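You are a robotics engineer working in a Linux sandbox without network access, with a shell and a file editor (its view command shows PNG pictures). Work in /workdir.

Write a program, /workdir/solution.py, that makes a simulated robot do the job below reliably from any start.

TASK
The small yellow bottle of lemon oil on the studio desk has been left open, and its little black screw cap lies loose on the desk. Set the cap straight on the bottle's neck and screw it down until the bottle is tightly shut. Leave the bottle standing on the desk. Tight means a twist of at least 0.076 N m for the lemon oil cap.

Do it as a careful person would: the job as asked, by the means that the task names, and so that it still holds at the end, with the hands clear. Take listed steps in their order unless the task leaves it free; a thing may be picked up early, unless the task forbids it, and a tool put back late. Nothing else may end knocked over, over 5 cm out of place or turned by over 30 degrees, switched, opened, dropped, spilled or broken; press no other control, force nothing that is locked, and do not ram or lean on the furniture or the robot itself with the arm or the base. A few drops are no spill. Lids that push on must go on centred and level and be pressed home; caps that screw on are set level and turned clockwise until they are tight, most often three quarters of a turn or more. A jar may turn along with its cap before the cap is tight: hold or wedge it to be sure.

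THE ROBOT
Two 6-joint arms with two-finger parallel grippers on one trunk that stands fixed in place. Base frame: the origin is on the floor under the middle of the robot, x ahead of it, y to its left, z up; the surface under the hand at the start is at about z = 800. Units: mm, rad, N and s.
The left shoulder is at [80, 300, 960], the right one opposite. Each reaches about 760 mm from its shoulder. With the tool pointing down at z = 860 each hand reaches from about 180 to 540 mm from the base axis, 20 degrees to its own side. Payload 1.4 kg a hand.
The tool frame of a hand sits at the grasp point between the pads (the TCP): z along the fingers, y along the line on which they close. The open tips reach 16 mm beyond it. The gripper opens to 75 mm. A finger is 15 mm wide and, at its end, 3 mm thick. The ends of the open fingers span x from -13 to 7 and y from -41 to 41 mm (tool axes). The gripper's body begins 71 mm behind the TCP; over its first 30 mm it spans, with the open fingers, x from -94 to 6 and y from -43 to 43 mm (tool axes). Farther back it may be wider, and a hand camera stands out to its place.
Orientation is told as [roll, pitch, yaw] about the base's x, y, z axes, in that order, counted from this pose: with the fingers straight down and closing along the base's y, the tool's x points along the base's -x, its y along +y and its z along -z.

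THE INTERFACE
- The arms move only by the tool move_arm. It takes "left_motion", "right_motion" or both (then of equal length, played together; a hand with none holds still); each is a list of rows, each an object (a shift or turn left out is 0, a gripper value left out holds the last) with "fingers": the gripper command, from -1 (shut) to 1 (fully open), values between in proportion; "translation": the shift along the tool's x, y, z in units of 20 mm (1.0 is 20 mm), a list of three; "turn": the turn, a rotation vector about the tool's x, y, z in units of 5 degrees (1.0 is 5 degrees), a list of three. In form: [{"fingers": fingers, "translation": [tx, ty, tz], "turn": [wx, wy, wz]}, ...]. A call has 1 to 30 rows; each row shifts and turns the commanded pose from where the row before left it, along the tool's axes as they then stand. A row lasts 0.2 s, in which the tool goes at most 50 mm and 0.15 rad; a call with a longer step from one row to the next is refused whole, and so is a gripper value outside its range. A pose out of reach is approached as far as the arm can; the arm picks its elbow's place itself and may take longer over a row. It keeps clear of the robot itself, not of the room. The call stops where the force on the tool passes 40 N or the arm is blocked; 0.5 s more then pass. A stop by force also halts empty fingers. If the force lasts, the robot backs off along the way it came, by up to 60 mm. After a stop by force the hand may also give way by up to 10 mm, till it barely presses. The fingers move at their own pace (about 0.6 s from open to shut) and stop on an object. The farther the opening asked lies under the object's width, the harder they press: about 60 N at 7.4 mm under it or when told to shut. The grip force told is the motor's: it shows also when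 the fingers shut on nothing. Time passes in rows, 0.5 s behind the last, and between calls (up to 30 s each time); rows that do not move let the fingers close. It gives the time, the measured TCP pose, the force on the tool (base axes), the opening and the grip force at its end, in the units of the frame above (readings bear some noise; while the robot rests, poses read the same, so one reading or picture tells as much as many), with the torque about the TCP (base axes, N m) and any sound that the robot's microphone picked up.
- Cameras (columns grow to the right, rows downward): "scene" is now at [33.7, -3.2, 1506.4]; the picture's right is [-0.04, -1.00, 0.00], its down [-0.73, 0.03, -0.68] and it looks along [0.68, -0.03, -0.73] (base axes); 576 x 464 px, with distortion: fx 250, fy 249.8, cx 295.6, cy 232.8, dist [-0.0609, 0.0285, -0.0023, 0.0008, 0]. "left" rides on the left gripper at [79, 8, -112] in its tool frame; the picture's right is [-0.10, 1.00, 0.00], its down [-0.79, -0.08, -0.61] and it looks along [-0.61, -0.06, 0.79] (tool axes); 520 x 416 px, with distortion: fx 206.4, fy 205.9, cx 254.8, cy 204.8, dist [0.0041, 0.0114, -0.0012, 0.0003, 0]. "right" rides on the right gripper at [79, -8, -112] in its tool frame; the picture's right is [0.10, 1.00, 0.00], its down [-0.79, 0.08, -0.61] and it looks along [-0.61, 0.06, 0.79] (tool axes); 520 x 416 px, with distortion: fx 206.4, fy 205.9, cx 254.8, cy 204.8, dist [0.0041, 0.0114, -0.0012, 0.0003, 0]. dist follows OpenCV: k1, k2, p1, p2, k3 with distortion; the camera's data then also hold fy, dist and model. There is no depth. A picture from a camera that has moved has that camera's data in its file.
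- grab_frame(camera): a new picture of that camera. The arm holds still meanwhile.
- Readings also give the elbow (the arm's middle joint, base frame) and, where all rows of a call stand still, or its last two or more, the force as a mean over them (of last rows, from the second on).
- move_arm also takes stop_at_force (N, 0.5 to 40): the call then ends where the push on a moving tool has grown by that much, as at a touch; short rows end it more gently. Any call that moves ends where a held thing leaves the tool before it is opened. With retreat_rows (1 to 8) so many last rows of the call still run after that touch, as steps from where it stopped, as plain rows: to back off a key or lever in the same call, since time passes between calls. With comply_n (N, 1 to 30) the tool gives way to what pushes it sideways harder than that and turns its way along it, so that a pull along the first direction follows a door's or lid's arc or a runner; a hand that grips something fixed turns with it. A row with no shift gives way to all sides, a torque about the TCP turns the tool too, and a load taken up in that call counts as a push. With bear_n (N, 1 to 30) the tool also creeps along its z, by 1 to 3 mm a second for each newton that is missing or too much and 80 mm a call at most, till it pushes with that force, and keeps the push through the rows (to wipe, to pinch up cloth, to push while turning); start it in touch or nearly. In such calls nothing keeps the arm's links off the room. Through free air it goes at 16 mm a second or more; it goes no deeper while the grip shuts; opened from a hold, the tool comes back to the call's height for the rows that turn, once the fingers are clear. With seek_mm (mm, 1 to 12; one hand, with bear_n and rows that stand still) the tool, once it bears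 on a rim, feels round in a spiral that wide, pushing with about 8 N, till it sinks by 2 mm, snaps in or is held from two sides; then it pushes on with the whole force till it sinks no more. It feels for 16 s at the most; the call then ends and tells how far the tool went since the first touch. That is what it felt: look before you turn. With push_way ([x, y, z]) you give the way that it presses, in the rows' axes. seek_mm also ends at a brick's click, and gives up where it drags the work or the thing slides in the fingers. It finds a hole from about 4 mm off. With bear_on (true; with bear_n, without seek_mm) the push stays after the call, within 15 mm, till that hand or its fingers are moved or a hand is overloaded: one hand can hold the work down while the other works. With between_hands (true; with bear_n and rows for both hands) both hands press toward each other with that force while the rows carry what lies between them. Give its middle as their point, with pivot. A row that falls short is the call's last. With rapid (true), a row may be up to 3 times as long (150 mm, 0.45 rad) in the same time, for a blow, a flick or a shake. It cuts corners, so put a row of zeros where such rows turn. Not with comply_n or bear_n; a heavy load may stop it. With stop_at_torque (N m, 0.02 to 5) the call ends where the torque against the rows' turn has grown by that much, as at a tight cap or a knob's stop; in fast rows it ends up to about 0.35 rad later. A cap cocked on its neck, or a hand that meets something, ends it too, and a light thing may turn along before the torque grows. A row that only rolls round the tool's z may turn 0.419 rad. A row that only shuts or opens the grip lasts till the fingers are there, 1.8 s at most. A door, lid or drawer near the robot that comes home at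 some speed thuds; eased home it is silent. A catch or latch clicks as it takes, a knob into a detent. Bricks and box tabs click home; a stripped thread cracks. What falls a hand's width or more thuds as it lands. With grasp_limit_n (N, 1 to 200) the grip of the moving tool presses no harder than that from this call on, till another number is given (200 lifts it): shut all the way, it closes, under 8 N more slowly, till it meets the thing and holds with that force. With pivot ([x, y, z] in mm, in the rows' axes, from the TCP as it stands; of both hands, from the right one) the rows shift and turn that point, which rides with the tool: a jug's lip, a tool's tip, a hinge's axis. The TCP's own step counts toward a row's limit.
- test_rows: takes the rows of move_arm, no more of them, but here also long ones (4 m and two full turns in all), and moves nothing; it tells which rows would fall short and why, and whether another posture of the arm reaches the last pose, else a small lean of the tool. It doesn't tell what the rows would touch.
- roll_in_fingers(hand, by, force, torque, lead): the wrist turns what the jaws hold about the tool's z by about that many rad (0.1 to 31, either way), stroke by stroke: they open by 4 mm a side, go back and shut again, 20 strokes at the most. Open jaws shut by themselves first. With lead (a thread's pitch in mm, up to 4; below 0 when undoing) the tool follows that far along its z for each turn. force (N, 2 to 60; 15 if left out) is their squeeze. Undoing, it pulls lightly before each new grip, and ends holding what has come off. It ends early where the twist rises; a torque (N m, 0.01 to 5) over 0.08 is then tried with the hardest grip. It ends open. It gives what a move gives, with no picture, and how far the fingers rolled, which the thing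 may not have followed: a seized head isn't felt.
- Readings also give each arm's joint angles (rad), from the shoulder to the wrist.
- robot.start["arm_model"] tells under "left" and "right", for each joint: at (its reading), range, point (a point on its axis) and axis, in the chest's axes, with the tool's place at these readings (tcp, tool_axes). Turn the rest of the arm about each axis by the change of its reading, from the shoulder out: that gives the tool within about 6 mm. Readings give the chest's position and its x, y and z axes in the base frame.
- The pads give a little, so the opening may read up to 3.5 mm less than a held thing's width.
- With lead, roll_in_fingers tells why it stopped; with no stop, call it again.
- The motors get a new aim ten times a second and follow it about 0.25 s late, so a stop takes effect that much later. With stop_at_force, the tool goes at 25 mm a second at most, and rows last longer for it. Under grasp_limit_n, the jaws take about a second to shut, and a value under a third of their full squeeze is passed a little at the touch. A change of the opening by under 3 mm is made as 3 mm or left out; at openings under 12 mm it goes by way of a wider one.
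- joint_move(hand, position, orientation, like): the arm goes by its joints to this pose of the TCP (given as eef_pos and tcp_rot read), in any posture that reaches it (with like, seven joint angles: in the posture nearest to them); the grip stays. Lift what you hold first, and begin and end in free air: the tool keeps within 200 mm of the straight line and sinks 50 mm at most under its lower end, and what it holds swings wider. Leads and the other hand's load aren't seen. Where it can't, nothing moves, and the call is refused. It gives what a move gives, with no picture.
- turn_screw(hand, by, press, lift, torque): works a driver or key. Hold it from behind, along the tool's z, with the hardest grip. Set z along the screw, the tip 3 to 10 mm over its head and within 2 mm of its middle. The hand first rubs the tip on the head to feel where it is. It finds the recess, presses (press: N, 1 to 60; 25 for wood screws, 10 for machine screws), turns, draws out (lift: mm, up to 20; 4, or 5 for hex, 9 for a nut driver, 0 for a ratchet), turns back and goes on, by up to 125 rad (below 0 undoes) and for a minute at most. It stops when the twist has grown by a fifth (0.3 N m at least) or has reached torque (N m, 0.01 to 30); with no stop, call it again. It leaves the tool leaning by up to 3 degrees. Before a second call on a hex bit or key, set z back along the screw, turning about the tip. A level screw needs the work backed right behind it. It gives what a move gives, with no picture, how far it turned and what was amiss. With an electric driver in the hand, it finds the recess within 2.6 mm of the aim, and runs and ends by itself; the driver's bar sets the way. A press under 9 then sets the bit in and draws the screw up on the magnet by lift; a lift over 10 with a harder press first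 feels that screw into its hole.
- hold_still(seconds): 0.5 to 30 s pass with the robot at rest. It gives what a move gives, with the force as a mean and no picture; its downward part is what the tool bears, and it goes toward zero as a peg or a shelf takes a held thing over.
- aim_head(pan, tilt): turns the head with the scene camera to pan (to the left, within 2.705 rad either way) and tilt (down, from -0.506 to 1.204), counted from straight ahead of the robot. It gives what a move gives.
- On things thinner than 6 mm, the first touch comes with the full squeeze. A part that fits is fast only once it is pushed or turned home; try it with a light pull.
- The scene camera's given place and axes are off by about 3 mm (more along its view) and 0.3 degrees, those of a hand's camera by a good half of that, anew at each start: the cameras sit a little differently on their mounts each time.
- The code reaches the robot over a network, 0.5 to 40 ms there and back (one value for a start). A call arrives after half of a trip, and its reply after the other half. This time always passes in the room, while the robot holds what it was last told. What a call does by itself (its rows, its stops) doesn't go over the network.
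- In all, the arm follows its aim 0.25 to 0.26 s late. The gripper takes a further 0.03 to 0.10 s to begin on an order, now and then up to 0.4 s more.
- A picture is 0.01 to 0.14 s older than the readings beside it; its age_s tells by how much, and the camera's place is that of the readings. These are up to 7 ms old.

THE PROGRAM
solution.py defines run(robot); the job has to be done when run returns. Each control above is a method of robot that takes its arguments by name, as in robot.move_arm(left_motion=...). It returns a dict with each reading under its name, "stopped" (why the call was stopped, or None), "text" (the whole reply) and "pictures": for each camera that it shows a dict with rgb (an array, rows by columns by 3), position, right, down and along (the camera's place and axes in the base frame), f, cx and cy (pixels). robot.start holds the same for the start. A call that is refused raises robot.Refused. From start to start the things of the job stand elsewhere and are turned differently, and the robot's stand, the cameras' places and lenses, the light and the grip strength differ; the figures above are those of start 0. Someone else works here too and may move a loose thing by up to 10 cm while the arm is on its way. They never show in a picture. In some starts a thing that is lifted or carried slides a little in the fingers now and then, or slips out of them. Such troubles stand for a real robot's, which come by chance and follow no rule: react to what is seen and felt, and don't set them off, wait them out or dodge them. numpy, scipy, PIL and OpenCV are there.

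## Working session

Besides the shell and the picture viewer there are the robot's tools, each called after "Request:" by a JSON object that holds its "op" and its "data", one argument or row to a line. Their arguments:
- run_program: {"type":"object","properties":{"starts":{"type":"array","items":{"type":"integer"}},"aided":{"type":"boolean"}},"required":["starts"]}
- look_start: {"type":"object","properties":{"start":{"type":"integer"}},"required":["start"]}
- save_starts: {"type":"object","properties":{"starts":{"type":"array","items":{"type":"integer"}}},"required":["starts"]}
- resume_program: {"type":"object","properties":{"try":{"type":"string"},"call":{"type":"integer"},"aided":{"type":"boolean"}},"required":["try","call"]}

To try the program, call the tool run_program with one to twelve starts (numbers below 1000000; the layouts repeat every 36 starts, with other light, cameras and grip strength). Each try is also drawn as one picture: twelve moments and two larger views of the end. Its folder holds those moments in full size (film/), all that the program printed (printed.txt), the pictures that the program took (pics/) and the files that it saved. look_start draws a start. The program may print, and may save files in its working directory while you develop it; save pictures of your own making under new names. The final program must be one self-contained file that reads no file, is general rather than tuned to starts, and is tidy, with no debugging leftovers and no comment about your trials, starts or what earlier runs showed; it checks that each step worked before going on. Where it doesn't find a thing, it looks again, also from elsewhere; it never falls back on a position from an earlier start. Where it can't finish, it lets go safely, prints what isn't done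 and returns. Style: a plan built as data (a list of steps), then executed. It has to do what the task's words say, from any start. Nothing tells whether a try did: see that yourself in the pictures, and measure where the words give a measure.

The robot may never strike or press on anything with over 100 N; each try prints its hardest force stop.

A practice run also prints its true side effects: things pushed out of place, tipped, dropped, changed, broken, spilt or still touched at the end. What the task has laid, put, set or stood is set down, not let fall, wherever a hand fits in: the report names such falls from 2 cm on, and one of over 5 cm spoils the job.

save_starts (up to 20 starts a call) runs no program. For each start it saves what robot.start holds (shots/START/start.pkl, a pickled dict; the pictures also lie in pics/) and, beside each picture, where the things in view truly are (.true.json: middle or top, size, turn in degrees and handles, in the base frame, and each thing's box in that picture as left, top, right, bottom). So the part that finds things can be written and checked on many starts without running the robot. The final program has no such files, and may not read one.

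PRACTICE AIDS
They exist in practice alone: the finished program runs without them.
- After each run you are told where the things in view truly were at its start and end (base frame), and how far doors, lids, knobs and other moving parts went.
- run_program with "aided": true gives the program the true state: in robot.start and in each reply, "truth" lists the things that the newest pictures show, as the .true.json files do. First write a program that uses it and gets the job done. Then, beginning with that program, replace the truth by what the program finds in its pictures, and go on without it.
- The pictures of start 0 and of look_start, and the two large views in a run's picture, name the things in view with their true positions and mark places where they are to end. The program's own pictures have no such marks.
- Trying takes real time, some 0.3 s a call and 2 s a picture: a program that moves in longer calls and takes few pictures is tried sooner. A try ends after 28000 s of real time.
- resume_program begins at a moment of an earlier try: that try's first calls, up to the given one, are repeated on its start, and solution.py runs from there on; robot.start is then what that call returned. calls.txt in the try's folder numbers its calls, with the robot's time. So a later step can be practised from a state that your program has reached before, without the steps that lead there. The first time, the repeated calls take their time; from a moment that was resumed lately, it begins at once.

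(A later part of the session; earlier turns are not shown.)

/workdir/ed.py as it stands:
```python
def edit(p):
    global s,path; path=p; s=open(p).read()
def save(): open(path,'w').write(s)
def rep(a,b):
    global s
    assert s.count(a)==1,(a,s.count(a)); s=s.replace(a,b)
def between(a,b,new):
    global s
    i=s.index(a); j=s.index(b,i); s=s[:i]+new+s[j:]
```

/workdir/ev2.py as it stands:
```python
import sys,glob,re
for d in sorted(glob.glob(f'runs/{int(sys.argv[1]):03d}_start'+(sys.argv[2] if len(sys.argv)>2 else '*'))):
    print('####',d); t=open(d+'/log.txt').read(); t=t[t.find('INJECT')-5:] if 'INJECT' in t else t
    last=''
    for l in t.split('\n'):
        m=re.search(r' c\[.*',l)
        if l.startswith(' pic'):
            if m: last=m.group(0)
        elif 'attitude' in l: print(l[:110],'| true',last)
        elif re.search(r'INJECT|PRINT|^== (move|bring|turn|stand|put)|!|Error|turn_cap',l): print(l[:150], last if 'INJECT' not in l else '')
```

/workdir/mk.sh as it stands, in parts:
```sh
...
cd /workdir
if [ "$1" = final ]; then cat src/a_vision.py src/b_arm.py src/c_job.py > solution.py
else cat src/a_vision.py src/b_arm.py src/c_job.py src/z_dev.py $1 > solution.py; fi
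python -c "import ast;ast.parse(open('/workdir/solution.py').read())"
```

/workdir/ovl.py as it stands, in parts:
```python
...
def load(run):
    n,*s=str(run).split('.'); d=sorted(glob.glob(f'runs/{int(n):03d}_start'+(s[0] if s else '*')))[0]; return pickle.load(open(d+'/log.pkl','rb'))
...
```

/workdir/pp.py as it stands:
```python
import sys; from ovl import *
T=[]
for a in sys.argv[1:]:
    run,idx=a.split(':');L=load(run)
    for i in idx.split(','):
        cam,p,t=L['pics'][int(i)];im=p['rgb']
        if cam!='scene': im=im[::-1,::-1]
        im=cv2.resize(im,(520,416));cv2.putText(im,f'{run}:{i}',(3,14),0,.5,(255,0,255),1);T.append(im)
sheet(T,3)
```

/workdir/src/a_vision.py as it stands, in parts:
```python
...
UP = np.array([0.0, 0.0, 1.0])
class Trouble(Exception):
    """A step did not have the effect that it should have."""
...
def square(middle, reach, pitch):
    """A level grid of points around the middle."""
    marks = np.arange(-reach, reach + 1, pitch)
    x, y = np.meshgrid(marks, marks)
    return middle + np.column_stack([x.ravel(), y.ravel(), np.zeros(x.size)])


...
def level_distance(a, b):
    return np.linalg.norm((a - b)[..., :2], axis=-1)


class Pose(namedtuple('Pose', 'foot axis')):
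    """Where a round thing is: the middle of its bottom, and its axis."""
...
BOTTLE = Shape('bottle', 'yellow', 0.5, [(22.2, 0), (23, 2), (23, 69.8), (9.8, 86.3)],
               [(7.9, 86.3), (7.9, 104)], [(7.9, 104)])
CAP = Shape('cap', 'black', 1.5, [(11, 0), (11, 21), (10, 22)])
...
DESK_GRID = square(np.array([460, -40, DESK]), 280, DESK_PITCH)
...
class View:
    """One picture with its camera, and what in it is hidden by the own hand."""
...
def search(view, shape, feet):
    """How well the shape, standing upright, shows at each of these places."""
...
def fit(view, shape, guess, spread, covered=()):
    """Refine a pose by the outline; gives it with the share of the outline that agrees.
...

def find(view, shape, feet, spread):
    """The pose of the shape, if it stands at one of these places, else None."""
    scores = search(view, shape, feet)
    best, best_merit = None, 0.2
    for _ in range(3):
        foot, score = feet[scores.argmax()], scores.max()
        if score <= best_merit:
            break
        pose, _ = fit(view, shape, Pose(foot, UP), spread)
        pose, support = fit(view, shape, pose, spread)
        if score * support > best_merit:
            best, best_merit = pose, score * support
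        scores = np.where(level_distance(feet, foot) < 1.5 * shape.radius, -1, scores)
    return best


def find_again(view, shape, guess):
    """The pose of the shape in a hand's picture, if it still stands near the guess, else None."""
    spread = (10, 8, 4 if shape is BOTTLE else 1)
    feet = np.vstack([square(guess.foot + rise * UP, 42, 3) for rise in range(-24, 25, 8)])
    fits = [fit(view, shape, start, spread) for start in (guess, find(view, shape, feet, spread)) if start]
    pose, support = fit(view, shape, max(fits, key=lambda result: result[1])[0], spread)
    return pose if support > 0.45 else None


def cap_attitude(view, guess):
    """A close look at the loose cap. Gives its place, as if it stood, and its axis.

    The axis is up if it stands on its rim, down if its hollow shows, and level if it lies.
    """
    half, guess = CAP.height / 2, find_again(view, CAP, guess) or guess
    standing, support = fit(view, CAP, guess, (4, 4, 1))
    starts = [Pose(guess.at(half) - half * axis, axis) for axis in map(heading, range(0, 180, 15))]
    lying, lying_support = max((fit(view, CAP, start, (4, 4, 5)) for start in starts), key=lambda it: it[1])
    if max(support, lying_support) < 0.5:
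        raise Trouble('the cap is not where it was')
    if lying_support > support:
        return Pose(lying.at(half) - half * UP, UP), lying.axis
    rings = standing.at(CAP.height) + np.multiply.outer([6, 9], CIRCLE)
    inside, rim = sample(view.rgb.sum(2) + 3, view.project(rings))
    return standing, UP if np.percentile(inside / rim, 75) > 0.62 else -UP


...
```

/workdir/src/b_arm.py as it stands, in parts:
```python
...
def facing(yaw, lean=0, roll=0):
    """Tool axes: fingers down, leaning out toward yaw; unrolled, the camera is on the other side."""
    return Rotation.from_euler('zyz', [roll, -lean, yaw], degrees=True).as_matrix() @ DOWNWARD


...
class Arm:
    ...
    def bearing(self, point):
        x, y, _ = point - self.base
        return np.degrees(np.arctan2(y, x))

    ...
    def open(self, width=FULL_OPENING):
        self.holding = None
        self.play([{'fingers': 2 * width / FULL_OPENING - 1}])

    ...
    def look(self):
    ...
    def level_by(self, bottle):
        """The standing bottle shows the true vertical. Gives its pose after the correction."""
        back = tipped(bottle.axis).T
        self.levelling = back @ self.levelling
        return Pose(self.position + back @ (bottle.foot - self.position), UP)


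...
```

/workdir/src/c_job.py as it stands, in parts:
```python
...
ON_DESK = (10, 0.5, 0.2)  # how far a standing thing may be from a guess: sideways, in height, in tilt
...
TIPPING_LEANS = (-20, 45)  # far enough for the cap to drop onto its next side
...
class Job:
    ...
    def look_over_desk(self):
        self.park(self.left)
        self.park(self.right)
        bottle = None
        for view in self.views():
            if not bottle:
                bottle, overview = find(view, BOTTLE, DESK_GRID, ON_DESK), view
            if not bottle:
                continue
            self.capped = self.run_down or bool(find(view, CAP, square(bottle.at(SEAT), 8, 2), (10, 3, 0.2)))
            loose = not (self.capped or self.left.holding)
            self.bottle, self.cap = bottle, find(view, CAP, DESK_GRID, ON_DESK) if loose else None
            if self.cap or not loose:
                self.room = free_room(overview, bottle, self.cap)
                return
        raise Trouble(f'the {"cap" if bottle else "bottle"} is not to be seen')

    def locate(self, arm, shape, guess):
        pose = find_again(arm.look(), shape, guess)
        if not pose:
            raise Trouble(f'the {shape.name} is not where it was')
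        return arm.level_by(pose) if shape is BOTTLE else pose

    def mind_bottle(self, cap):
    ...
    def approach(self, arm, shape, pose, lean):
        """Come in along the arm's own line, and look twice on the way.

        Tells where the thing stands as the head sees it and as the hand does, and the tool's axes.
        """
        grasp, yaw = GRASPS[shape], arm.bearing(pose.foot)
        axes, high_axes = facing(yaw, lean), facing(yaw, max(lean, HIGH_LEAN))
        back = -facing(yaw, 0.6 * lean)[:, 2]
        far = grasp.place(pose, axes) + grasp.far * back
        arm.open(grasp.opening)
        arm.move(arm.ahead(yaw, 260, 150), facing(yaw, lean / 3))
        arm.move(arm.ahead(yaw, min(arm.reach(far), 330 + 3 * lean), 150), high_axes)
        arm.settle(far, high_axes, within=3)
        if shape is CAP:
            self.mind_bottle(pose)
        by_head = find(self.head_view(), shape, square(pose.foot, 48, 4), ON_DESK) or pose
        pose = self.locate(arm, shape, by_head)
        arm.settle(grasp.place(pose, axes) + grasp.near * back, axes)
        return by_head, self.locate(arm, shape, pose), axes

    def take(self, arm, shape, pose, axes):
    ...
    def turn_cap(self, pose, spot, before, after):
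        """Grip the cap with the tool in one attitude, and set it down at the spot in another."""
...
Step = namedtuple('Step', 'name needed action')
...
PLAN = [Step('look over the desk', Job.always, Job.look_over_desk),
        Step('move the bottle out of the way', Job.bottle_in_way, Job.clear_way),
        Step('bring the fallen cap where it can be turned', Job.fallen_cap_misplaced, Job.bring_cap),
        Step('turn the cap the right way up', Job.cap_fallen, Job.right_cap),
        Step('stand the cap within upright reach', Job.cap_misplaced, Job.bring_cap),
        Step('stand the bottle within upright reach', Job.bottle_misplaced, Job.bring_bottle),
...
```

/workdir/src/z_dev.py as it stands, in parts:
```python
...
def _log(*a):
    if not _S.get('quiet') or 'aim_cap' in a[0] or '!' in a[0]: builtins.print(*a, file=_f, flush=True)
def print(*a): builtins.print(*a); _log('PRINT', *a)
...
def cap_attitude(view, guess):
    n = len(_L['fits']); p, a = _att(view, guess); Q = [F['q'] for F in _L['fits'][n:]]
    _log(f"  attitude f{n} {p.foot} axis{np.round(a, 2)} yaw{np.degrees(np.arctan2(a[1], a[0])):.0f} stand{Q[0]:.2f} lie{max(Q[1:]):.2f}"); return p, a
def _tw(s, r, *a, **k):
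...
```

Request:
{"op": "run_program", "data": {
  "starts": [139,149,130,132],
  "aided": true
}}

```text
start 139: the program ran to its end; ended at 367 s after 356 calls; force stops 0; side effects: none; picture: runs/039_start139/film.png
truly, at the start (base frame, mm): lemon oil bottle middle [439.0, -66.0, 852.0], turned 125.0 degrees; headphones middle [521.0, 245.0, 842.0], turned -70.0 degrees; headphone lead middle [495.0, 423.0, 808.0]; right arrow key middle [367.0, -191.0, 678.0], slid to -0.0 (shut 0.0, open 2.0); microphone boom middle [515.0, -455.0, 1027.0], turned to -0.0 degrees (shut -5.0, open 45.0); down arrow key middle [367.0, -172.0, 678.0], slid to -0.0 (shut 0.0, open 2.0); left arrow key middle [367.0, -152.0, 678.0], slid to -0.0 (shut 0.0, open 2.0); left control key middle [367.0, 136.0, 678.0], slid to -0.0 (shut 0.0, open 2.0); left alt key middle [367.0, 107.0, 678.0], slid to -0.0 (shut 0.0, open 2.0); right control key middle [367.0, -96.0, 678.0], slid to -0.0 (shut 0.0, open 2.0); function key middle [367.0, 82.0, 678.0], slid to -0.0 (shut 0.0, open 2.0); gate pedal middle [700.0, -295.0, 820.0], turned -95.0 degrees; chorus pedal footswitch middle [696.0, -217.0, 847.0], slid to -0.0 (shut 0.0, open 4.0); right alt key middle [367.0, -66.0, 678.0], slid to -0.0 (shut 0.0, open 2.0); lemon oil cap middle [530.0, -10.0, 811.0], turned -90.0 degrees; gate pedal depth knob middle [733.0, -313.0, 848.0], turned to 108.0 degrees (shut 0.0, open 270.0)
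truly, at the end (base frame, mm): lemon oil bottle middle [441.0, -65.0, 852.0], turned 122.0 degrees; lemon oil cap middle [404.0, 265.0, 811.0], turned 120.0 degrees; headphones middle [521.0, 245.0, 842.0], turned -70.0 degrees; right arrow key middle [367.0, -191.0, 678.0], slid to -0.0 (shut 0.0, open 2.0); down arrow key middle [367.0, -172.0, 678.0], slid to -0.0 (shut 0.0, open 2.0); left arrow key middle [367.0, -152.0, 678.0], slid to -0.0 (shut 0.0, open 2.0); up arrow key middle [387.0, -172.0, 678.0], slid to -0.0 (shut 0.0, open 2.0); headphone lead middle [495.0, 423.0, 808.0]; left control key middle [367.0, 136.0, 678.0], slid to -0.0 (shut 0.0, open 2.0); right control key middle [367.0, -96.0, 678.0], slid to -0.0 (shut 0.0, open 2.0); right shift key middle [391.0, -106.0, 678.0], slid to -0.0 (shut 0.0, open 2.0); left shift key middle [391.0, 135.0, 678.0], slid to -0.0 (shut 0.0, open 2.0); microphone boom middle [515.0, -455.0, 1027.0], turned to -0.0 degrees (shut -5.0, open 45.0); left alt key middle [367.0, 107.0, 678.0], slid to -0.0 (shut 0.0, open 2.0); z key middle [391.0, 110.0, 678.0], slid to -0.0 (shut 0.0, open 2.0); right alt key middle [367.0, -66.0, 678.0], slid to -0.0 (shut 0.0, open 2.0)
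truly, parts that move: right arrow key slides from 0 (shut) to 2 (open) mm: -0 at the start, -0 to -0 on the way, -0 at the end; microphone boom turns from -5 (shut) to 45 (open) degrees: -0 at the start, -0 to -0 on the way, -0 at the end; down arrow key slides from 0 (shut) to 2 (open) mm: -0 at the start, -0 to -0 on the way, -0 at the end; left arrow key slides from 0 (shut) to 2 (open) mm: -0 at the start, -0 to -0 on the way, -0 at the end; left control key slides from 0 (shut) to 2 (open) mm: -0 at the start, -0 to -0 on the way, -0 at the end; left alt key slides from 0 (shut) to 2 (open) mm: -0 at the start, -0 to -0 on the way, -0 at the end; right control key slides from 0 (shut) to 2 (open) mm: -0 at the start, -0 to -0 on the way, -0 at the end; function key slides from 0 (shut) to 2 (open) mm: -0 at the start, -0 to -0 on the way, -0 at the end
Could not bring the hand above the bottle: the cap is not in the fingers.
Could not stand the cap within upright reach: the cap is not where it was.
Could not pick the cap up: the cap is not where it was.
Could not stand the cap within upright reach: the cap is not where it was.
Could not pick the cap up: the cap is not where it was.
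Could not stand the bottle back in its place: the cap is not to be seen.
Could not withdraw: the cap is not to be seen.
Not done: the cap is not screwed tight.

start 149: the program ran to its end; ended at 174 s after 176 calls; force stops 0; side effects: lemon oil/cap is still touched; picture: runs/039_start149/film.png
truly, at the start (base frame, mm): lemon oil bottle middle [401.0, -48.0, 852.0], turned 168.0 degrees; headphones middle [471.0, 295.0, 842.0], turned -70.0 degrees; headphone lead middle [445.0, 473.0, 808.0]; left control key middle [317.0, 186.0, 678.0], slid to -0.0 (shut 0.0, open 2.0); microphone boom middle [465.0, -405.0, 1027.0], turned to -0.0 degrees (shut -5.0, open 45.0); left alt key middle [317.0, 157.0, 678.0], slid to -0.0 (shut 0.0, open 2.0); right arrow key middle [317.0, -141.0, 678.0], slid to -0.0 (shut 0.0, open 2.0); function key middle [317.0, 132.0, 678.0], slid to -0.0 (shut 0.0, open 2.0); down arrow key middle [317.0, -122.0, 678.0], slid to -0.0 (shut 0.0, open 2.0); left arrow key middle [317.0, -102.0, 678.0], slid to -0.0 (shut 0.0, open 2.0); space bar middle [317.0, 60.0, 678.0], slid to -0.0 (shut 0.0, open 2.0); gate pedal footswitch middle [616.0, -242.0, 847.0], slid to -0.0 (shut 0.0, open 4.0); lemon oil cap middle [480.0, 40.0, 811.0], turned -90.0 degrees; right control key middle [317.0, -46.0, 678.0], slid to -0.0 (shut 0.0, open 2.0); right alt key middle [317.0, -16.0, 678.0], slid to -0.0 (shut 0.0, open 2.0); gate pedal middle [650.0, -245.0, 820.0], turned -95.0 degrees
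truly, at the end (base frame, mm): lemon oil bottle middle [362.0, 10.0, 852.0], turned 175.0 degrees; lemon oil cap middle [371.0, 19.0, 928.0], turned 29.0 degrees; microphone boom middle [465.0, -405.0, 1027.0], turned to -0.0 degrees (shut -5.0, open 45.0); right alt key middle [317.0, -16.0, 678.0], slid to -0.0 (shut 0.0, open 2.0); space bar middle [317.0, 60.0, 678.0], slid to -0.0 (shut 0.0, open 2.0); computer keyboard middle [359.0, 20.0, 667.0], turned -90.0 degrees; right control key middle [317.0, -46.0, 678.0], slid to -0.0 (shut 0.0, open 2.0); right arrow key middle [317.0, -141.0, 678.0], slid to -0.0 (shut 0.0, open 2.0); function key middle [317.0, 132.0, 678.0], slid to -0.0 (shut 0.0, open 2.0); left arrow key middle [317.0, -102.0, 678.0], slid to -0.0 (shut 0.0, open 2.0); headphones middle [471.0, 295.0, 842.0], turned -70.0 degrees; down arrow key middle [317.0, -122.0, 678.0], slid to -0.0 (shut 0.0, open 2.0); left alt key middle [317.0, 157.0, 678.0], slid to -0.0 (shut 0.0, open 2.0); left control key middle [317.0, 186.0, 678.0], slid to -0.0 (shut 0.0, open 2.0); pick box lid middle [670.0, -85.0, 849.0], turned -78.0 degrees; pick box middle [670.0, -85.0, 823.0], turned -78.0 degrees
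truly, parts that move: left control key slides from 0 (shut) to 2 (open) mm: -0 at the start, -0 to -0 on the way, -0 at the end; microphone boom turns from -5 (shut) to 45 (open) degrees: -0 at the start, -0 to -0 on the way, -0 at the end; left alt key slides from 0 (shut) to 2 (open) mm: -0 at the start, -0 to -0 on the way, -0 at the end; right arrow key slides from 0 (shut) to 2 (open) mm: -0 at the start, -0 to -0 on the way, -0 at the end; function key slides from 0 (shut) to 2 (open) mm: -0 at the start, -0 to -0 on the way, -0 at the end; down arrow key slides from 0 (shut) to 2 (open) mm: -0 at the start, -0 to -0 on the way, -0 at the end; left arrow key slides from 0 (shut) to 2 (open) mm: -0 at the start, -0 to -0 on the way, -0 at the end; space bar slides from 0 (shut) to 2 (open) mm: -0 at the start, -0 to -0 on the way, -0 at the end
Could not bring the hand above the bottle: the cap is not in the fingers.
reached the hover again

start 130: the program ran to its end; ended at 175 s after 180 calls; force stops 0; side effects: lemon oil/cap is still touched; picture: runs/039_start130/film.png
truly, at the start (base frame, mm): lemon oil bottle middle [497.0, -28.0, 852.0], turned 12.0 degrees; headphones middle [421.0, 295.0, 842.0], turned -70.0 degrees; headphone lead middle [395.0, 473.0, 808.0]; chorus pedal footswitch middle [596.0, -167.0, 847.0], slid to -0.0 (shut 0.0, open 4.0); gate pedal middle [600.0, -245.0, 820.0], turned -95.0 degrees; microphone boom middle [415.0, -405.0, 1027.0], turned to -0.0 degrees (shut -5.0, open 45.0); left control key middle [267.0, 186.0, 678.0], slid to -0.0 (shut 0.0, open 2.0); gate pedal depth knob middle [633.0, -263.0, 848.0], turned to 108.0 degrees (shut 0.0, open 270.0); gate pedal level knob middle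 [635.0, -233.0, 848.0], turned to 108.0 degrees (shut 0.0, open 270.0); left alt key middle [267.0, 157.0, 678.0], slid to -0.0 (shut 0.0, open 2.0); right arrow key middle [267.0, -141.0, 678.0], slid to -0.0 (shut 0.0, open 2.0); chorus pedal middle [630.0, -165.0, 820.0], turned -86.0 degrees; down arrow key middle [267.0, -122.0, 678.0], slid to -0.0 (shut 0.0, open 2.0); preamp power switch middle [632.0, -340.0, 911.0], turned to 38.0 degrees (shut 0.0, open 38.0); function key middle [267.0, 132.0, 678.0], slid to -0.0 (shut 0.0, open 2.0); left arrow key middle [267.0, -102.0, 678.0], slid to -0.0 (shut 0.0, open 2.0)
truly, at the end (base frame, mm): lemon oil bottle middle [347.0, -4.0, 852.0], turned 29.0 degrees; lemon oil cap middle [358.0, 0.0, 928.0], turned 4.0 degrees; microphone boom middle [415.0, -405.0, 1027.0], turned to -0.0 degrees (shut -5.0, open 45.0); computer keyboard middle [309.0, 20.0, 667.0], turned -90.0 degrees; right alt key middle [267.0, -16.0, 678.0], slid to -0.0 (shut 0.0, open 2.0); right control key middle [267.0, -46.0, 678.0], slid to -0.0 (shut 0.0, open 2.0); space bar middle [267.0, 60.0, 678.0], slid to -0.0 (shut 0.0, open 2.0); pick box lid middle [620.0, -85.0, 849.0], turned -78.0 degrees; right arrow key middle [267.0, -141.0, 678.0], slid to -0.0 (shut 0.0, open 2.0); left arrow key middle [267.0, -102.0, 678.0], slid to -0.0 (shut 0.0, open 2.0); down arrow key middle [267.0, -122.0, 678.0], slid to -0.0 (shut 0.0, open 2.0); pick box middle [620.0, -85.0, 823.0], turned -78.0 degrees; headphones middle [421.0, 295.0, 842.0], turned -70.0 degrees; chorus pedal footswitch middle [596.0, -167.0, 847.0], slid to -0.0 (shut 0.0, open 4.0); gate pedal footswitch middle [566.0, -242.0, 847.0], slid to -0.0 (shut 0.0, open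 4.0); function key middle [267.0, 132.0, 678.0], slid to -0.0 (shut 0.0, open 2.0)
truly, parts that move: chorus pedal footswitch slides from 0 (shut) to 4 (open) mm: -0 at the start, -0 to -0 on the way, -0 at the end; microphone boom turns from -5 (shut) to 45 (open) degrees: -0 at the start, -0 to -0 on the way, -0 at the end; left control key slides from 0 (shut) to 2 (open) mm: -0 at the start, -0 to -0 on the way, -0 at the end; gate pedal depth knob turns from 0 (shut) to 270 (open) degrees: 108 at the start, 108 to 108 on the way, 108 at the end; gate pedal level knob turns from 0 (shut) to 270 (open) degrees: 108 at the start, 108 to 108 on the way, 108 at the end; left alt key slides from 0 (shut) to 2 (open) mm: -0 at the start, -0 to -0 on the way, -0 at the end; right arrow key slides from 0 (shut) to 2 (open) mm: -0 at the start, -0 to -0 on the way, -0 at the end; down arrow key slides from 0 (shut) to 2 (open) mm: -0 at the start, -0 to -0 on the way, -0 at the end
Could not bring the hand above the bottle: the cap is not in the fingers.
reached the hover again

start 132: the program ran to its end; ended at 470 s after 498 calls; force stops 0; side effects: lemon oil/cap is still touched; picture: runs/039_start132/film.png
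truly, at the start (base frame, mm): lemon oil bottle middle [562.0, 17.0, 852.0], turned 98.0 degrees; headphones middle [471.0, 345.0, 842.0], turned -70.0 degrees; left control key middle [317.0, 236.0, 678.0], slid to -0.0 (shut 0.0, open 2.0); microphone boom middle [465.0, -355.0, 1027.0], turned to -0.0 degrees (shut -5.0, open 45.0); left alt key middle [317.0, 207.0, 678.0], slid to -0.0 (shut 0.0, open 2.0); function key middle [317.0, 182.0, 678.0], slid to -0.0 (shut 0.0, open 2.0); headphone lead middle [445.0, 523.0, 808.0]; space bar middle [317.0, 110.0, 678.0], slid to -0.0 (shut 0.0, open 2.0); lemon oil cap middle [480.0, 90.0, 811.0], turned -90.0 degrees; right arrow key middle [317.0, -91.0, 678.0], slid to -0.0 (shut 0.0, open 2.0); down arrow key middle [317.0, -72.0, 678.0], slid to -0.0 (shut 0.0, open 2.0); computer keyboard middle [359.0, 70.0, 667.0], turned -90.0 degrees; left arrow key middle [317.0, -52.0, 678.0], slid to -0.0 (shut 0.0, open 2.0); gate pedal footswitch middle [616.0, -192.0, 847.0], slid to -0.0 (shut 0.0, open 4.0); right alt key middle [317.0, 34.0, 678.0], slid to -0.0 (shut 0.0, open 2.0); right control key middle [317.0, 4.0, 678.0], slid to -0.0 (shut 0.0, open 2.0)
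truly, at the end (base frame, mm): lemon oil bottle middle [338.0, -11.0, 852.0], turned 113.0 degrees; lemon oil cap middle [349.0, -4.0, 930.0], turned -92.0 degrees; microphone boom middle [465.0, -355.0, 1027.0], turned to -0.0 degrees (shut -5.0, open 45.0); right control key middle [317.0, 4.0, 678.0], slid to -0.0 (shut 0.0, open 2.0); right alt key middle [317.0, 34.0, 678.0], slid to -0.0 (shut 0.0, open 2.0); left arrow key middle [317.0, -52.0, 678.0], slid to -0.0 (shut 0.0, open 2.0); down arrow key middle [317.0, -72.0, 678.0], slid to -0.0 (shut 0.0, open 2.0); right arrow key middle [317.0, -91.0, 678.0], slid to -0.0 (shut 0.0, open 2.0); computer keyboard middle [359.0, 70.0, 667.0], turned -90.0 degrees; space bar middle [317.0, 110.0, 678.0], slid to -0.0 (shut 0.0, open 2.0); function key middle [317.0, 182.0, 678.0], slid to -0.0 (shut 0.0, open 2.0); chorus pedal footswitch middle [646.0, -117.0, 847.0], slid to -0.0 (shut 0.0, open 4.0); pick box lid middle [670.0, -35.0, 849.0], turned -78.0 degrees; left alt key middle [317.0, 207.0, 678.0], slid to -0.0 (shut 0.0, open 2.0); gate pedal footswitch middle [616.0, -192.0, 847.0], slid to -0.0 (shut 0.0, open 4.0); pick box middle [670.0, -35.0, 823.0], turned -78.0 degrees
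truly, parts that move: left control key slides from 0 (shut) to 2 (open) mm: -0 at the start, -0 to -0 on the way, -0 at the end; microphone boom turns from -5 (shut) to 45 (open) degrees: -0 at the start, -0 to -0 on the way, -0 at the end; left alt key slides from 0 (shut) to 2 (open) mm: -0 at the start, -0 to -0 on the way, -0 at the end; function key slides from 0 (shut) to 2 (open) mm: -0 at the start, -0 to -0 on the way, -0 at the end; space bar slides from 0 (shut) to 2 (open) mm: -0 at the start, -0 to -0 on the way, -0 at the end; right arrow key slides from 0 (shut) to 2 (open) mm: -0 at the start, -0 to -0 on the way, -0 at the end; down arrow key slides from 0 (shut) to 2 (open) mm: -0 at the start, -0 to -0 on the way, -0 at the end; left arrow key slides from 0 (shut) to 2 (open) mm: -0 at the start, -0 to -0 on the way, -0 at the end
Could not bring the hand above the bottle: the cap is not in the fingers.
Could not pick the cap up: the cap does not stand on its rim.
reached the hover again
```

```bash
cd /workdir && python ev2.py 39 | cut -c1-150
```

```text
#### runs/039_start130
!!!! INJECT 150 30 
   ! heard: thud 
PRINT Could not bring the hand above the bottle: the cap is not in the fingers. 
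  attitude f126 [371.3  62.9 797.3] axis[0. 0. 1.] yaw0 stand0.89 lie0.89 | true  c[373, 71, 811] t0 y-65
== bring the hand above the bottle @ 172  c[373, 71, 811] t0 y-65
PRINT reached the hover again  c[358, 0, 928] t1 y4
#### runs/039_start132
!!!! INJECT 150 80 
   ! heard: thud 
PRINT Could not bring the hand above the bottle: the cap is not in the fingers. 
  attitude f120 [449.6 189.1 798.7] axis[-0. -0. -1.] yaw-180 stand0.99 lie0.99 | true  c[447, 189, 811] t180 y-72
PRINT Could not pick the cap up: the cap does not stand on its rim.  c[447, 189, 811] t180 y-72
== move the bottle out of the way @ 173  c[447, 189, 811] t180 y-72
== bring the fallen cap where it can be turned @ 215  c[447, 189, 811] t180 y-72
== turn the cap the right way up @ 270  c[339, 74, 811] t180 y-95
  attitude f221 [341.9  69.7 801.5] axis[-0. -0. -1.] yaw-180 stand0.94 lie1.00 | true  c[339, 74, 811] t180 y-95
  attitude f239 [340.5  68.5 798. ] axis[0. 0. 1.] yaw0 stand0.57 lie0.74 | true  c[339, 74, 811] t180 y-95
  turn_cap @292-326   c[339, 74, 811] t180 y-95
  attitude f257 [334.9  73.2 798.8] axis[-0.7  0.7  0. ] yaw138 stand0.68 lie1.00 | true  c[333, 78, 811] t90 y-129
  attitude f277 [332.5  74.4 798. ] axis[-0.8  0.7  0. ] yaw139 stand0.60 lie0.99 | true  c[333, 78, 811] t90 y-129
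  turn_cap @330-363   c[333, 78, 811] t90 y-129
  attitude f295 [337.8  69.  801.8] axis[0. 0. 1.] yaw0 stand0.90 lie0.94 | true  c[336, 74, 811] t0 y-162
== stand the cap within upright reach @ 372  c[336, 74, 811] t0 y-162
== stand the bottle within upright reach @ 425  c[384, 51, 811] t0 y-161
  attitude f387 [386.2  47.5 801.4] axis[0. 0. 1.] yaw0 stand1.00 lie1.00 | true  c[384, 51, 811] t0 y-161
== bring the hand above the bottle @ 488  c[384, 51, 811] t0 y-161
PRINT reached the hover again  c[349, -4, 930] t1 y-92
#### runs/039_start139
!!!! INJECT 150 95 
   ! heard: thud 
PRINT Could not bring the hand above the bottle: the cap is not in the fingers. 
== stand the cap within upright reach @ 146  c[404, 265, 811] t90 y120
PRINT Could not stand the cap within upright reach: the cap is not where it was.  c[404, 265, 811] t90 y120
PRINT Could not pick the cap up: the cap is not where it was.  c[404, 265, 811] t90 y120
== stand the cap within upright reach @ 213  c[404, 265, 811] t90 y120
PRINT Could not stand the cap within upright reach: the cap is not where it was.  c[404, 265, 811] t90 y120
PRINT Could not pick the cap up: the cap is not where it was.  c[404, 265, 811] t90 y120
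PRINT Could not stand the bottle back in its place: the cap is not to be seen.  c[404, 265, 811] t90 y120
PRINT Could not withdraw: the cap is not to be seen.  c[404, 265, 811] t90 y120
PRINT Not done: the cap is not screwed tight.  c[404, 265, 811] t90 y120
#### runs/039_start149
!!!! INJECT 150 60 
   ! heard: thud 
PRINT Could not bring the hand above the bottle: the cap is not in the fingers. 
  attitude f120 [409.9 105.9 803.4] axis[0. 0. 1.] yaw0 stand1.00 lie1.00 | true  c[408, 117, 811] t0 y-35
== bring the hand above the bottle @ 167  c[408, 117, 811] t0 y-35
PRINT reached the hover again  c[371, 19, 928] t0 y29
```

```bash
cd /workdir && awk '/INJECT/{f=1} f' runs/039_start139/log.txt | grep -A2 -E 'scene|==' | grep -E 'scene|fit.* cap|== (look|stand|pick)' | cut -c1-110 | head -24; cat > fm.py <<'E'
# merit of the best cap candidate in head pictures, split by whether it is the true cap
import sys,re,os; from ovl import *
from multiprocessing import Pool
def best(view,shape=CAP,feet=DESK_GRID,spread=(10,.5,.2)):
    scores=search(view,shape,feet); out=[]
    for _ in range(3):
        foot,score=feet[scores.argmax()],scores.max()
        if score<=.2: break
        pose,_=fit(view,shape,Pose(foot,UP),spread); pose,q=fit(view,shape,pose,spread); out.append((score*q,score,q,pose.foot))
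        scores=np.where(level_distance(feet,foot)<1.5*shape.radius,-1,scores)
    return out
def one(d):
    try: L=pickle.load(open(d+'/log.pkl','rb'))
    except Exception: return []
    R=[]; S=[(i,p,t) for i,(c,p,t) in enumerate(L['pics']) if c=='scene' and 'cap' in t and t['cap']['centre'][2]<820][:8]
    for i,p,t in S[::2]:
        for m,s,q,f in best(View(p)): R.append((level_distance(f,np.array(t['cap']['centre']))<20,m,s,q,d[5:],i,f.round(),t['cap']['tilt']))
    return R
if __name__=='__main__':
    R=sum(Pool(2).map(one,[d for n in sys.argv[1:] for d in sorted(glob.glob(f'runs/{int(n):03d}_*'))]),[])
    for ok in (True,False):
        r=sorted([x for x in R if x[0]==ok],key=lambda x:x[1]*(1 if ok else -1)); print(ok,len(r),np.percentile([x[1] for x in r],[0,10,50,90,100]).round(2))
        for x in r[:6]: print('  ',np.round(x[1:4],2),*x[4:])
E
python fm.py 33 35 38 39; python pp.py 39.139:$(awk '/INJECT/{f=1} f' runs/039_start139/log.txt | grep -E '^ pic' | sed -E 's/ pic([0-9]+).*/\1/' | head -3 | paste -sd,)
```

```text
== look over the desk @ 125
 pic15 @130 scene b[380, 40, 852] t0 y138 c[404, 265, 811] t90 y120
 pic16 @132 scene b[380, 40, 852] t0 y138 c[404, 265, 811] t90 y120
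 pic17 @134 scene b[380, 40, 852] t0 y138 c[404, 265, 811] t90 y120
    fit94 cap [ 179.6 -122.5  800. ] ax[-0. -0.] q0.72
== stand the cap within upright reach @ 146
    fit104 cap [579.7 200.9 802. ] ax[ 0. -0.] q0.25
 pic21 @156 scene b[380, 40, 852] t0 y138 c[404, 265, 811] t90 y120
    fit108 cap [580.  200.7 801.8] ax[ 0. -0.] q0.28
== look over the desk @ 160
 pic23 @165 scene b[380, 40, 852] t0 y138 c[404, 265, 811] t90 y120
 pic24 @167 scene b[380, 40, 852] t0 y138 c[404, 265, 811] t90 y120
 pic25 @169 scene b[380, 40, 852] t0 y138 c[404, 265, 811] t90 y120
    fit112 cap [ 178.1 -125.1  800. ] ax[-0. -0.] q0.61
== pick the cap up @ 181
    fit124 cap [399.2 268.6 811. ] ax[-0.1  0.2] q0.46
 pic29 @188 scene b[380, 40, 852] t0 y138 c[404, 265, 811] t90 y120
    fit139 cap [398.4 268.4 813.7] ax[-0.1  0.3] q0.41
== look over the desk @ 192
 pic31 @197 scene b[380, 40, 852] t0 y138 c[404, 265, 811] t90 y120
 pic32 @199 scene b[380, 40, 852] t0 y138 c[404, 265, 811] t90 y120
 pic33 @201 scene b[380, 40, 852] t0 y138 c[404, 265, 811] t90 y120
    fit147 cap [182.1 -86.3 800. ] ax[-0. -0.] q0.65
== stand the cap within upright reach @ 213
True 92 [0.43 0.61 0.7  0.79 0.87]
   [0.43 0.63 0.68] 038_start139 15 [507.  75. 800.] 90
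   [0.55 0.55 1.  ] 033_start31 0 [527. -10. 800.] 0
   [0.55 0.55 1.  ] 035_start102 11 [434. 119. 800.] 0
   [0.55 0.55 1.  ] 035_start79 11 [424. 108. 800.] 0
   [0.56 0.56 1.  ] 035_start93 9 [428. 120. 800.] 0
   [0.56 0.77 0.73] 038_start130 15 [443.  10. 800.] 90
False 31 [0.07 0.09 0.12 0.19 0.39]
   [0.39 0.5  0.78] 035_start102 6 [ 556. -192.  800.] 0
   [0.24 0.53 0.44] 035_start102 2 [560. 176. 800.] 0
   [0.23 0.37 0.63] 035_start79 6 [ 465. -291.  800.] 0
   [0.19 0.26 0.71] 035_start82 9 [ 254. -296.  800.] 0
   [0.17 0.26 0.65] 035_start76 9 [221. 158. 800.] 0
   [0.16 0.25 0.65] 035_start76 4 [221. 158. 800.] 0
```

View /workdir/pics/o.png

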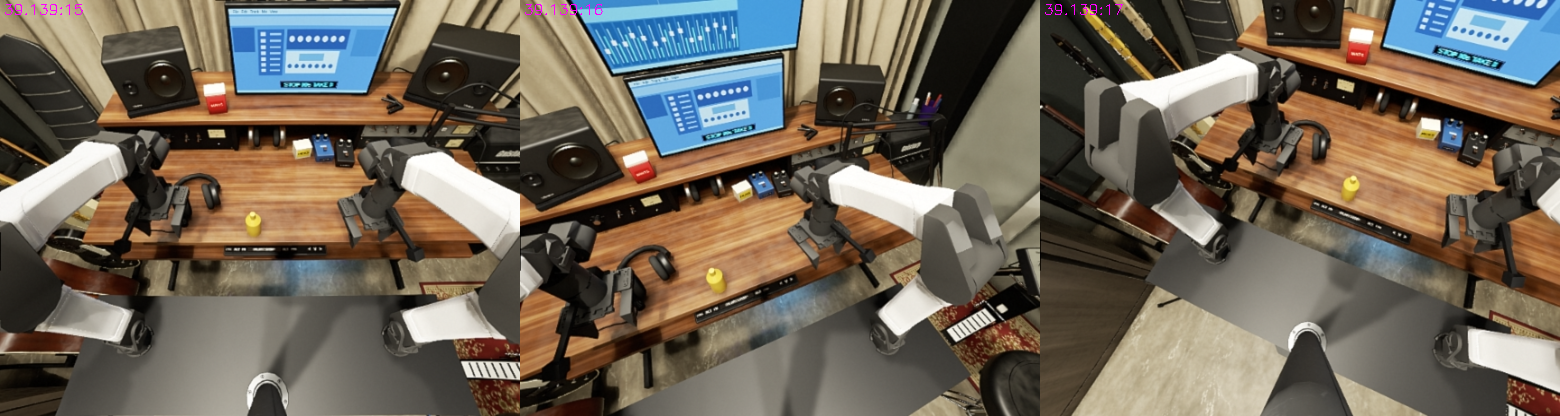

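```bash
cd /workdir && python - <<'E'
import ed
ed.edit('src/a_vision.py')
ed.rep('''def find(view, shape, feet, spread):''','''def find(view, shape, feet, spread, least_merit=0.2):''')
ed.rep('''best, best_merit = None, 0.2''','''best, best_merit = None, least_merit''')
ed.between('def find_again','    rings = standing','''def fit_near(view, shape, guess):
    """The best fit of the standing shape around the guess, in a hand's picture."""
    spread = (10, 8, 4 if shape is BOTTLE else 1)
    feet = np.vstack([square(guess.foot + rise * UP, 42, 3) for rise in range(-24, 25, 8)])
    starts = [start for start in (guess, find(view, shape, feet, spread)) if start]
    return fit(view, shape, best_fit(view, shape, starts, spread)[0], spread)


def find_again(view, shape, guess):
    """The pose of the shape, if it still stands near the guess, else None."""
    pose, support = fit_near(view, shape, guess)
    return pose if support > 0.45 else None


def cap_attitude(view, guess):
    """A close look at the loose cap. Gives its place, as if it stood, and its axis.

    The axis is up if it stands on its rim, down if its hollow shows, and level if it lies.
    """
    half = CAP.height / 2
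    standing, support = fit_near(view, CAP, guess)
    starts = [Pose(standing.at(half) - half * axis, axis) for axis in map(heading, range(0, 180, 15))]
    lying, lying_support = best_fit(view, CAP, starts, (4, 8, 5))
    if lying_support > max(support, 0.7):
        return Pose(lying.at(half) - half * UP, UP), lying.axis
    if support <= 0.45:
        raise Trouble('the cap is not where it was')
''')
ed.rep('''def find(view, shape, feet,''','''def best_fit(view, shape, guesses, spread):
    return max((fit(view, shape, guess, spread) for guess in guesses), key=lambda result: result[1])


def find(view, shape, feet,''')
ed.save()
ed.edit('src/c_job.py')
ed.rep('''            self.bottle, self.cap = bottle, find(view, CAP, DESK_GRID, ON_DESK) if loose else None
''','''            self.bottle = bottle
            self.cap = find(view, CAP, DESK_GRID, ON_DESK, least_merit=0.3) if loose else None
''')
ed.rep('''        pose = find_again(arm.look(), shape, guess)
        if not pose:
            raise Trouble(f'the {shape.name} is not where it was')
        return arm.level_by(pose) if shape is BOTTLE else pose
''','''        if shape is CAP:
            return cap_attitude(arm.look(), guess)[0]
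        pose = find_again(arm.look(), BOTTLE, guess)
        if not pose:
            raise Trouble('the bottle is not where it was')
        return arm.level_by(pose)
''')
ed.save()
ed.edit('src/z_dev.py')
ed.rep("stand{Q[0]:.2f} lie{max(Q[1:]):.2f}","stand{Q[-13]:.2f} lie{max(Q[-12:]):.2f}")
ed.save()
E
cat > x4.py <<'E'

# ---- fault injection: the cap is first laid on its side, askew, and the job is not told
_done = set()
def _lay(job):
    _done.add(1)
    _, spot, up = job.approach(job.left, CAP, job.cap, 0); yaw = job.left.bearing(spot.foot)
    job.turn_cap(spot, spot, *[facing(yaw, lean) for lean in TIPPING_LEANS])
    at = 0
    for x in {497: [45], 439: [90], 401: [70, 70], 562: [25], 587: [60, 60]}.get(_SEED, [60]):
        job.turn_cap(spot, spot, facing(yaw, 0, -at), facing(yaw, 0, -at - x)) if not at else job.turn_cap(spot, spot, facing(yaw, 0, 90 - at), facing(yaw, 0, 90 - at - x))
        at += x
    job.fallen = False; _log('!!!! INJECT askew', at)
    raise Trouble('laid askew')
_k = [s.name for s in PLAN].index('turn the cap the right way up'); _s = PLAN[_k]
PLAN[_k] = Step(_s.name, _s.needed, lambda job: _s.action(job) if _done else _lay(job))
_init = Job.__init__
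def _init2(s, r): _init(s, r); s.fallen = True
Job.__init__ = _init2
class _Enough(Exception): pass
def _stop(job): raise _Enough
PLAN[[s.name for s in PLAN].index('bring the hand above the bottle')] = Step('stop', Job.always, _stop)
ROUNDS = 5
_run2 = run
def run(robot):
    global _SEED
    _SEED = int([t for t in robot.start['truth'] if 'lemon oil bottle' in t['name']][0]['centre'][0])
    try: _run2(robot)
    except _Enough: print('picked the cap up')
E
./mk.sh x4.py; sed -i "s/elif 'attitude' in l: print(l\[:110\],'| true',last)/elif 'attitude' in l: print(re.sub(r' axis\\\\[.*? (\\\\S+) ?\\\\]',r' z\\\\1',l[11:110]),'|',last)/; s/|!|Error|turn_cap/|!|Error/" ev2.py; python ev2.py 39 149
```

```text
#### runs/039_start149
!!!! INJECT 150 60 
   ! heard: thud 
PRINT Could not bring the hand above the bottle: the cap is not in the fingers. 
f120 [409.9 105.9 803.4] z1. yaw0 stand1.00 lie1.00 |  c[408, 117, 811] t0 y-35
== bring the hand above the bottle @ 167  c[408, 117, 811] t0 y-35
PRINT reached the hover again  c[371, 19, 928] t0 y29
```

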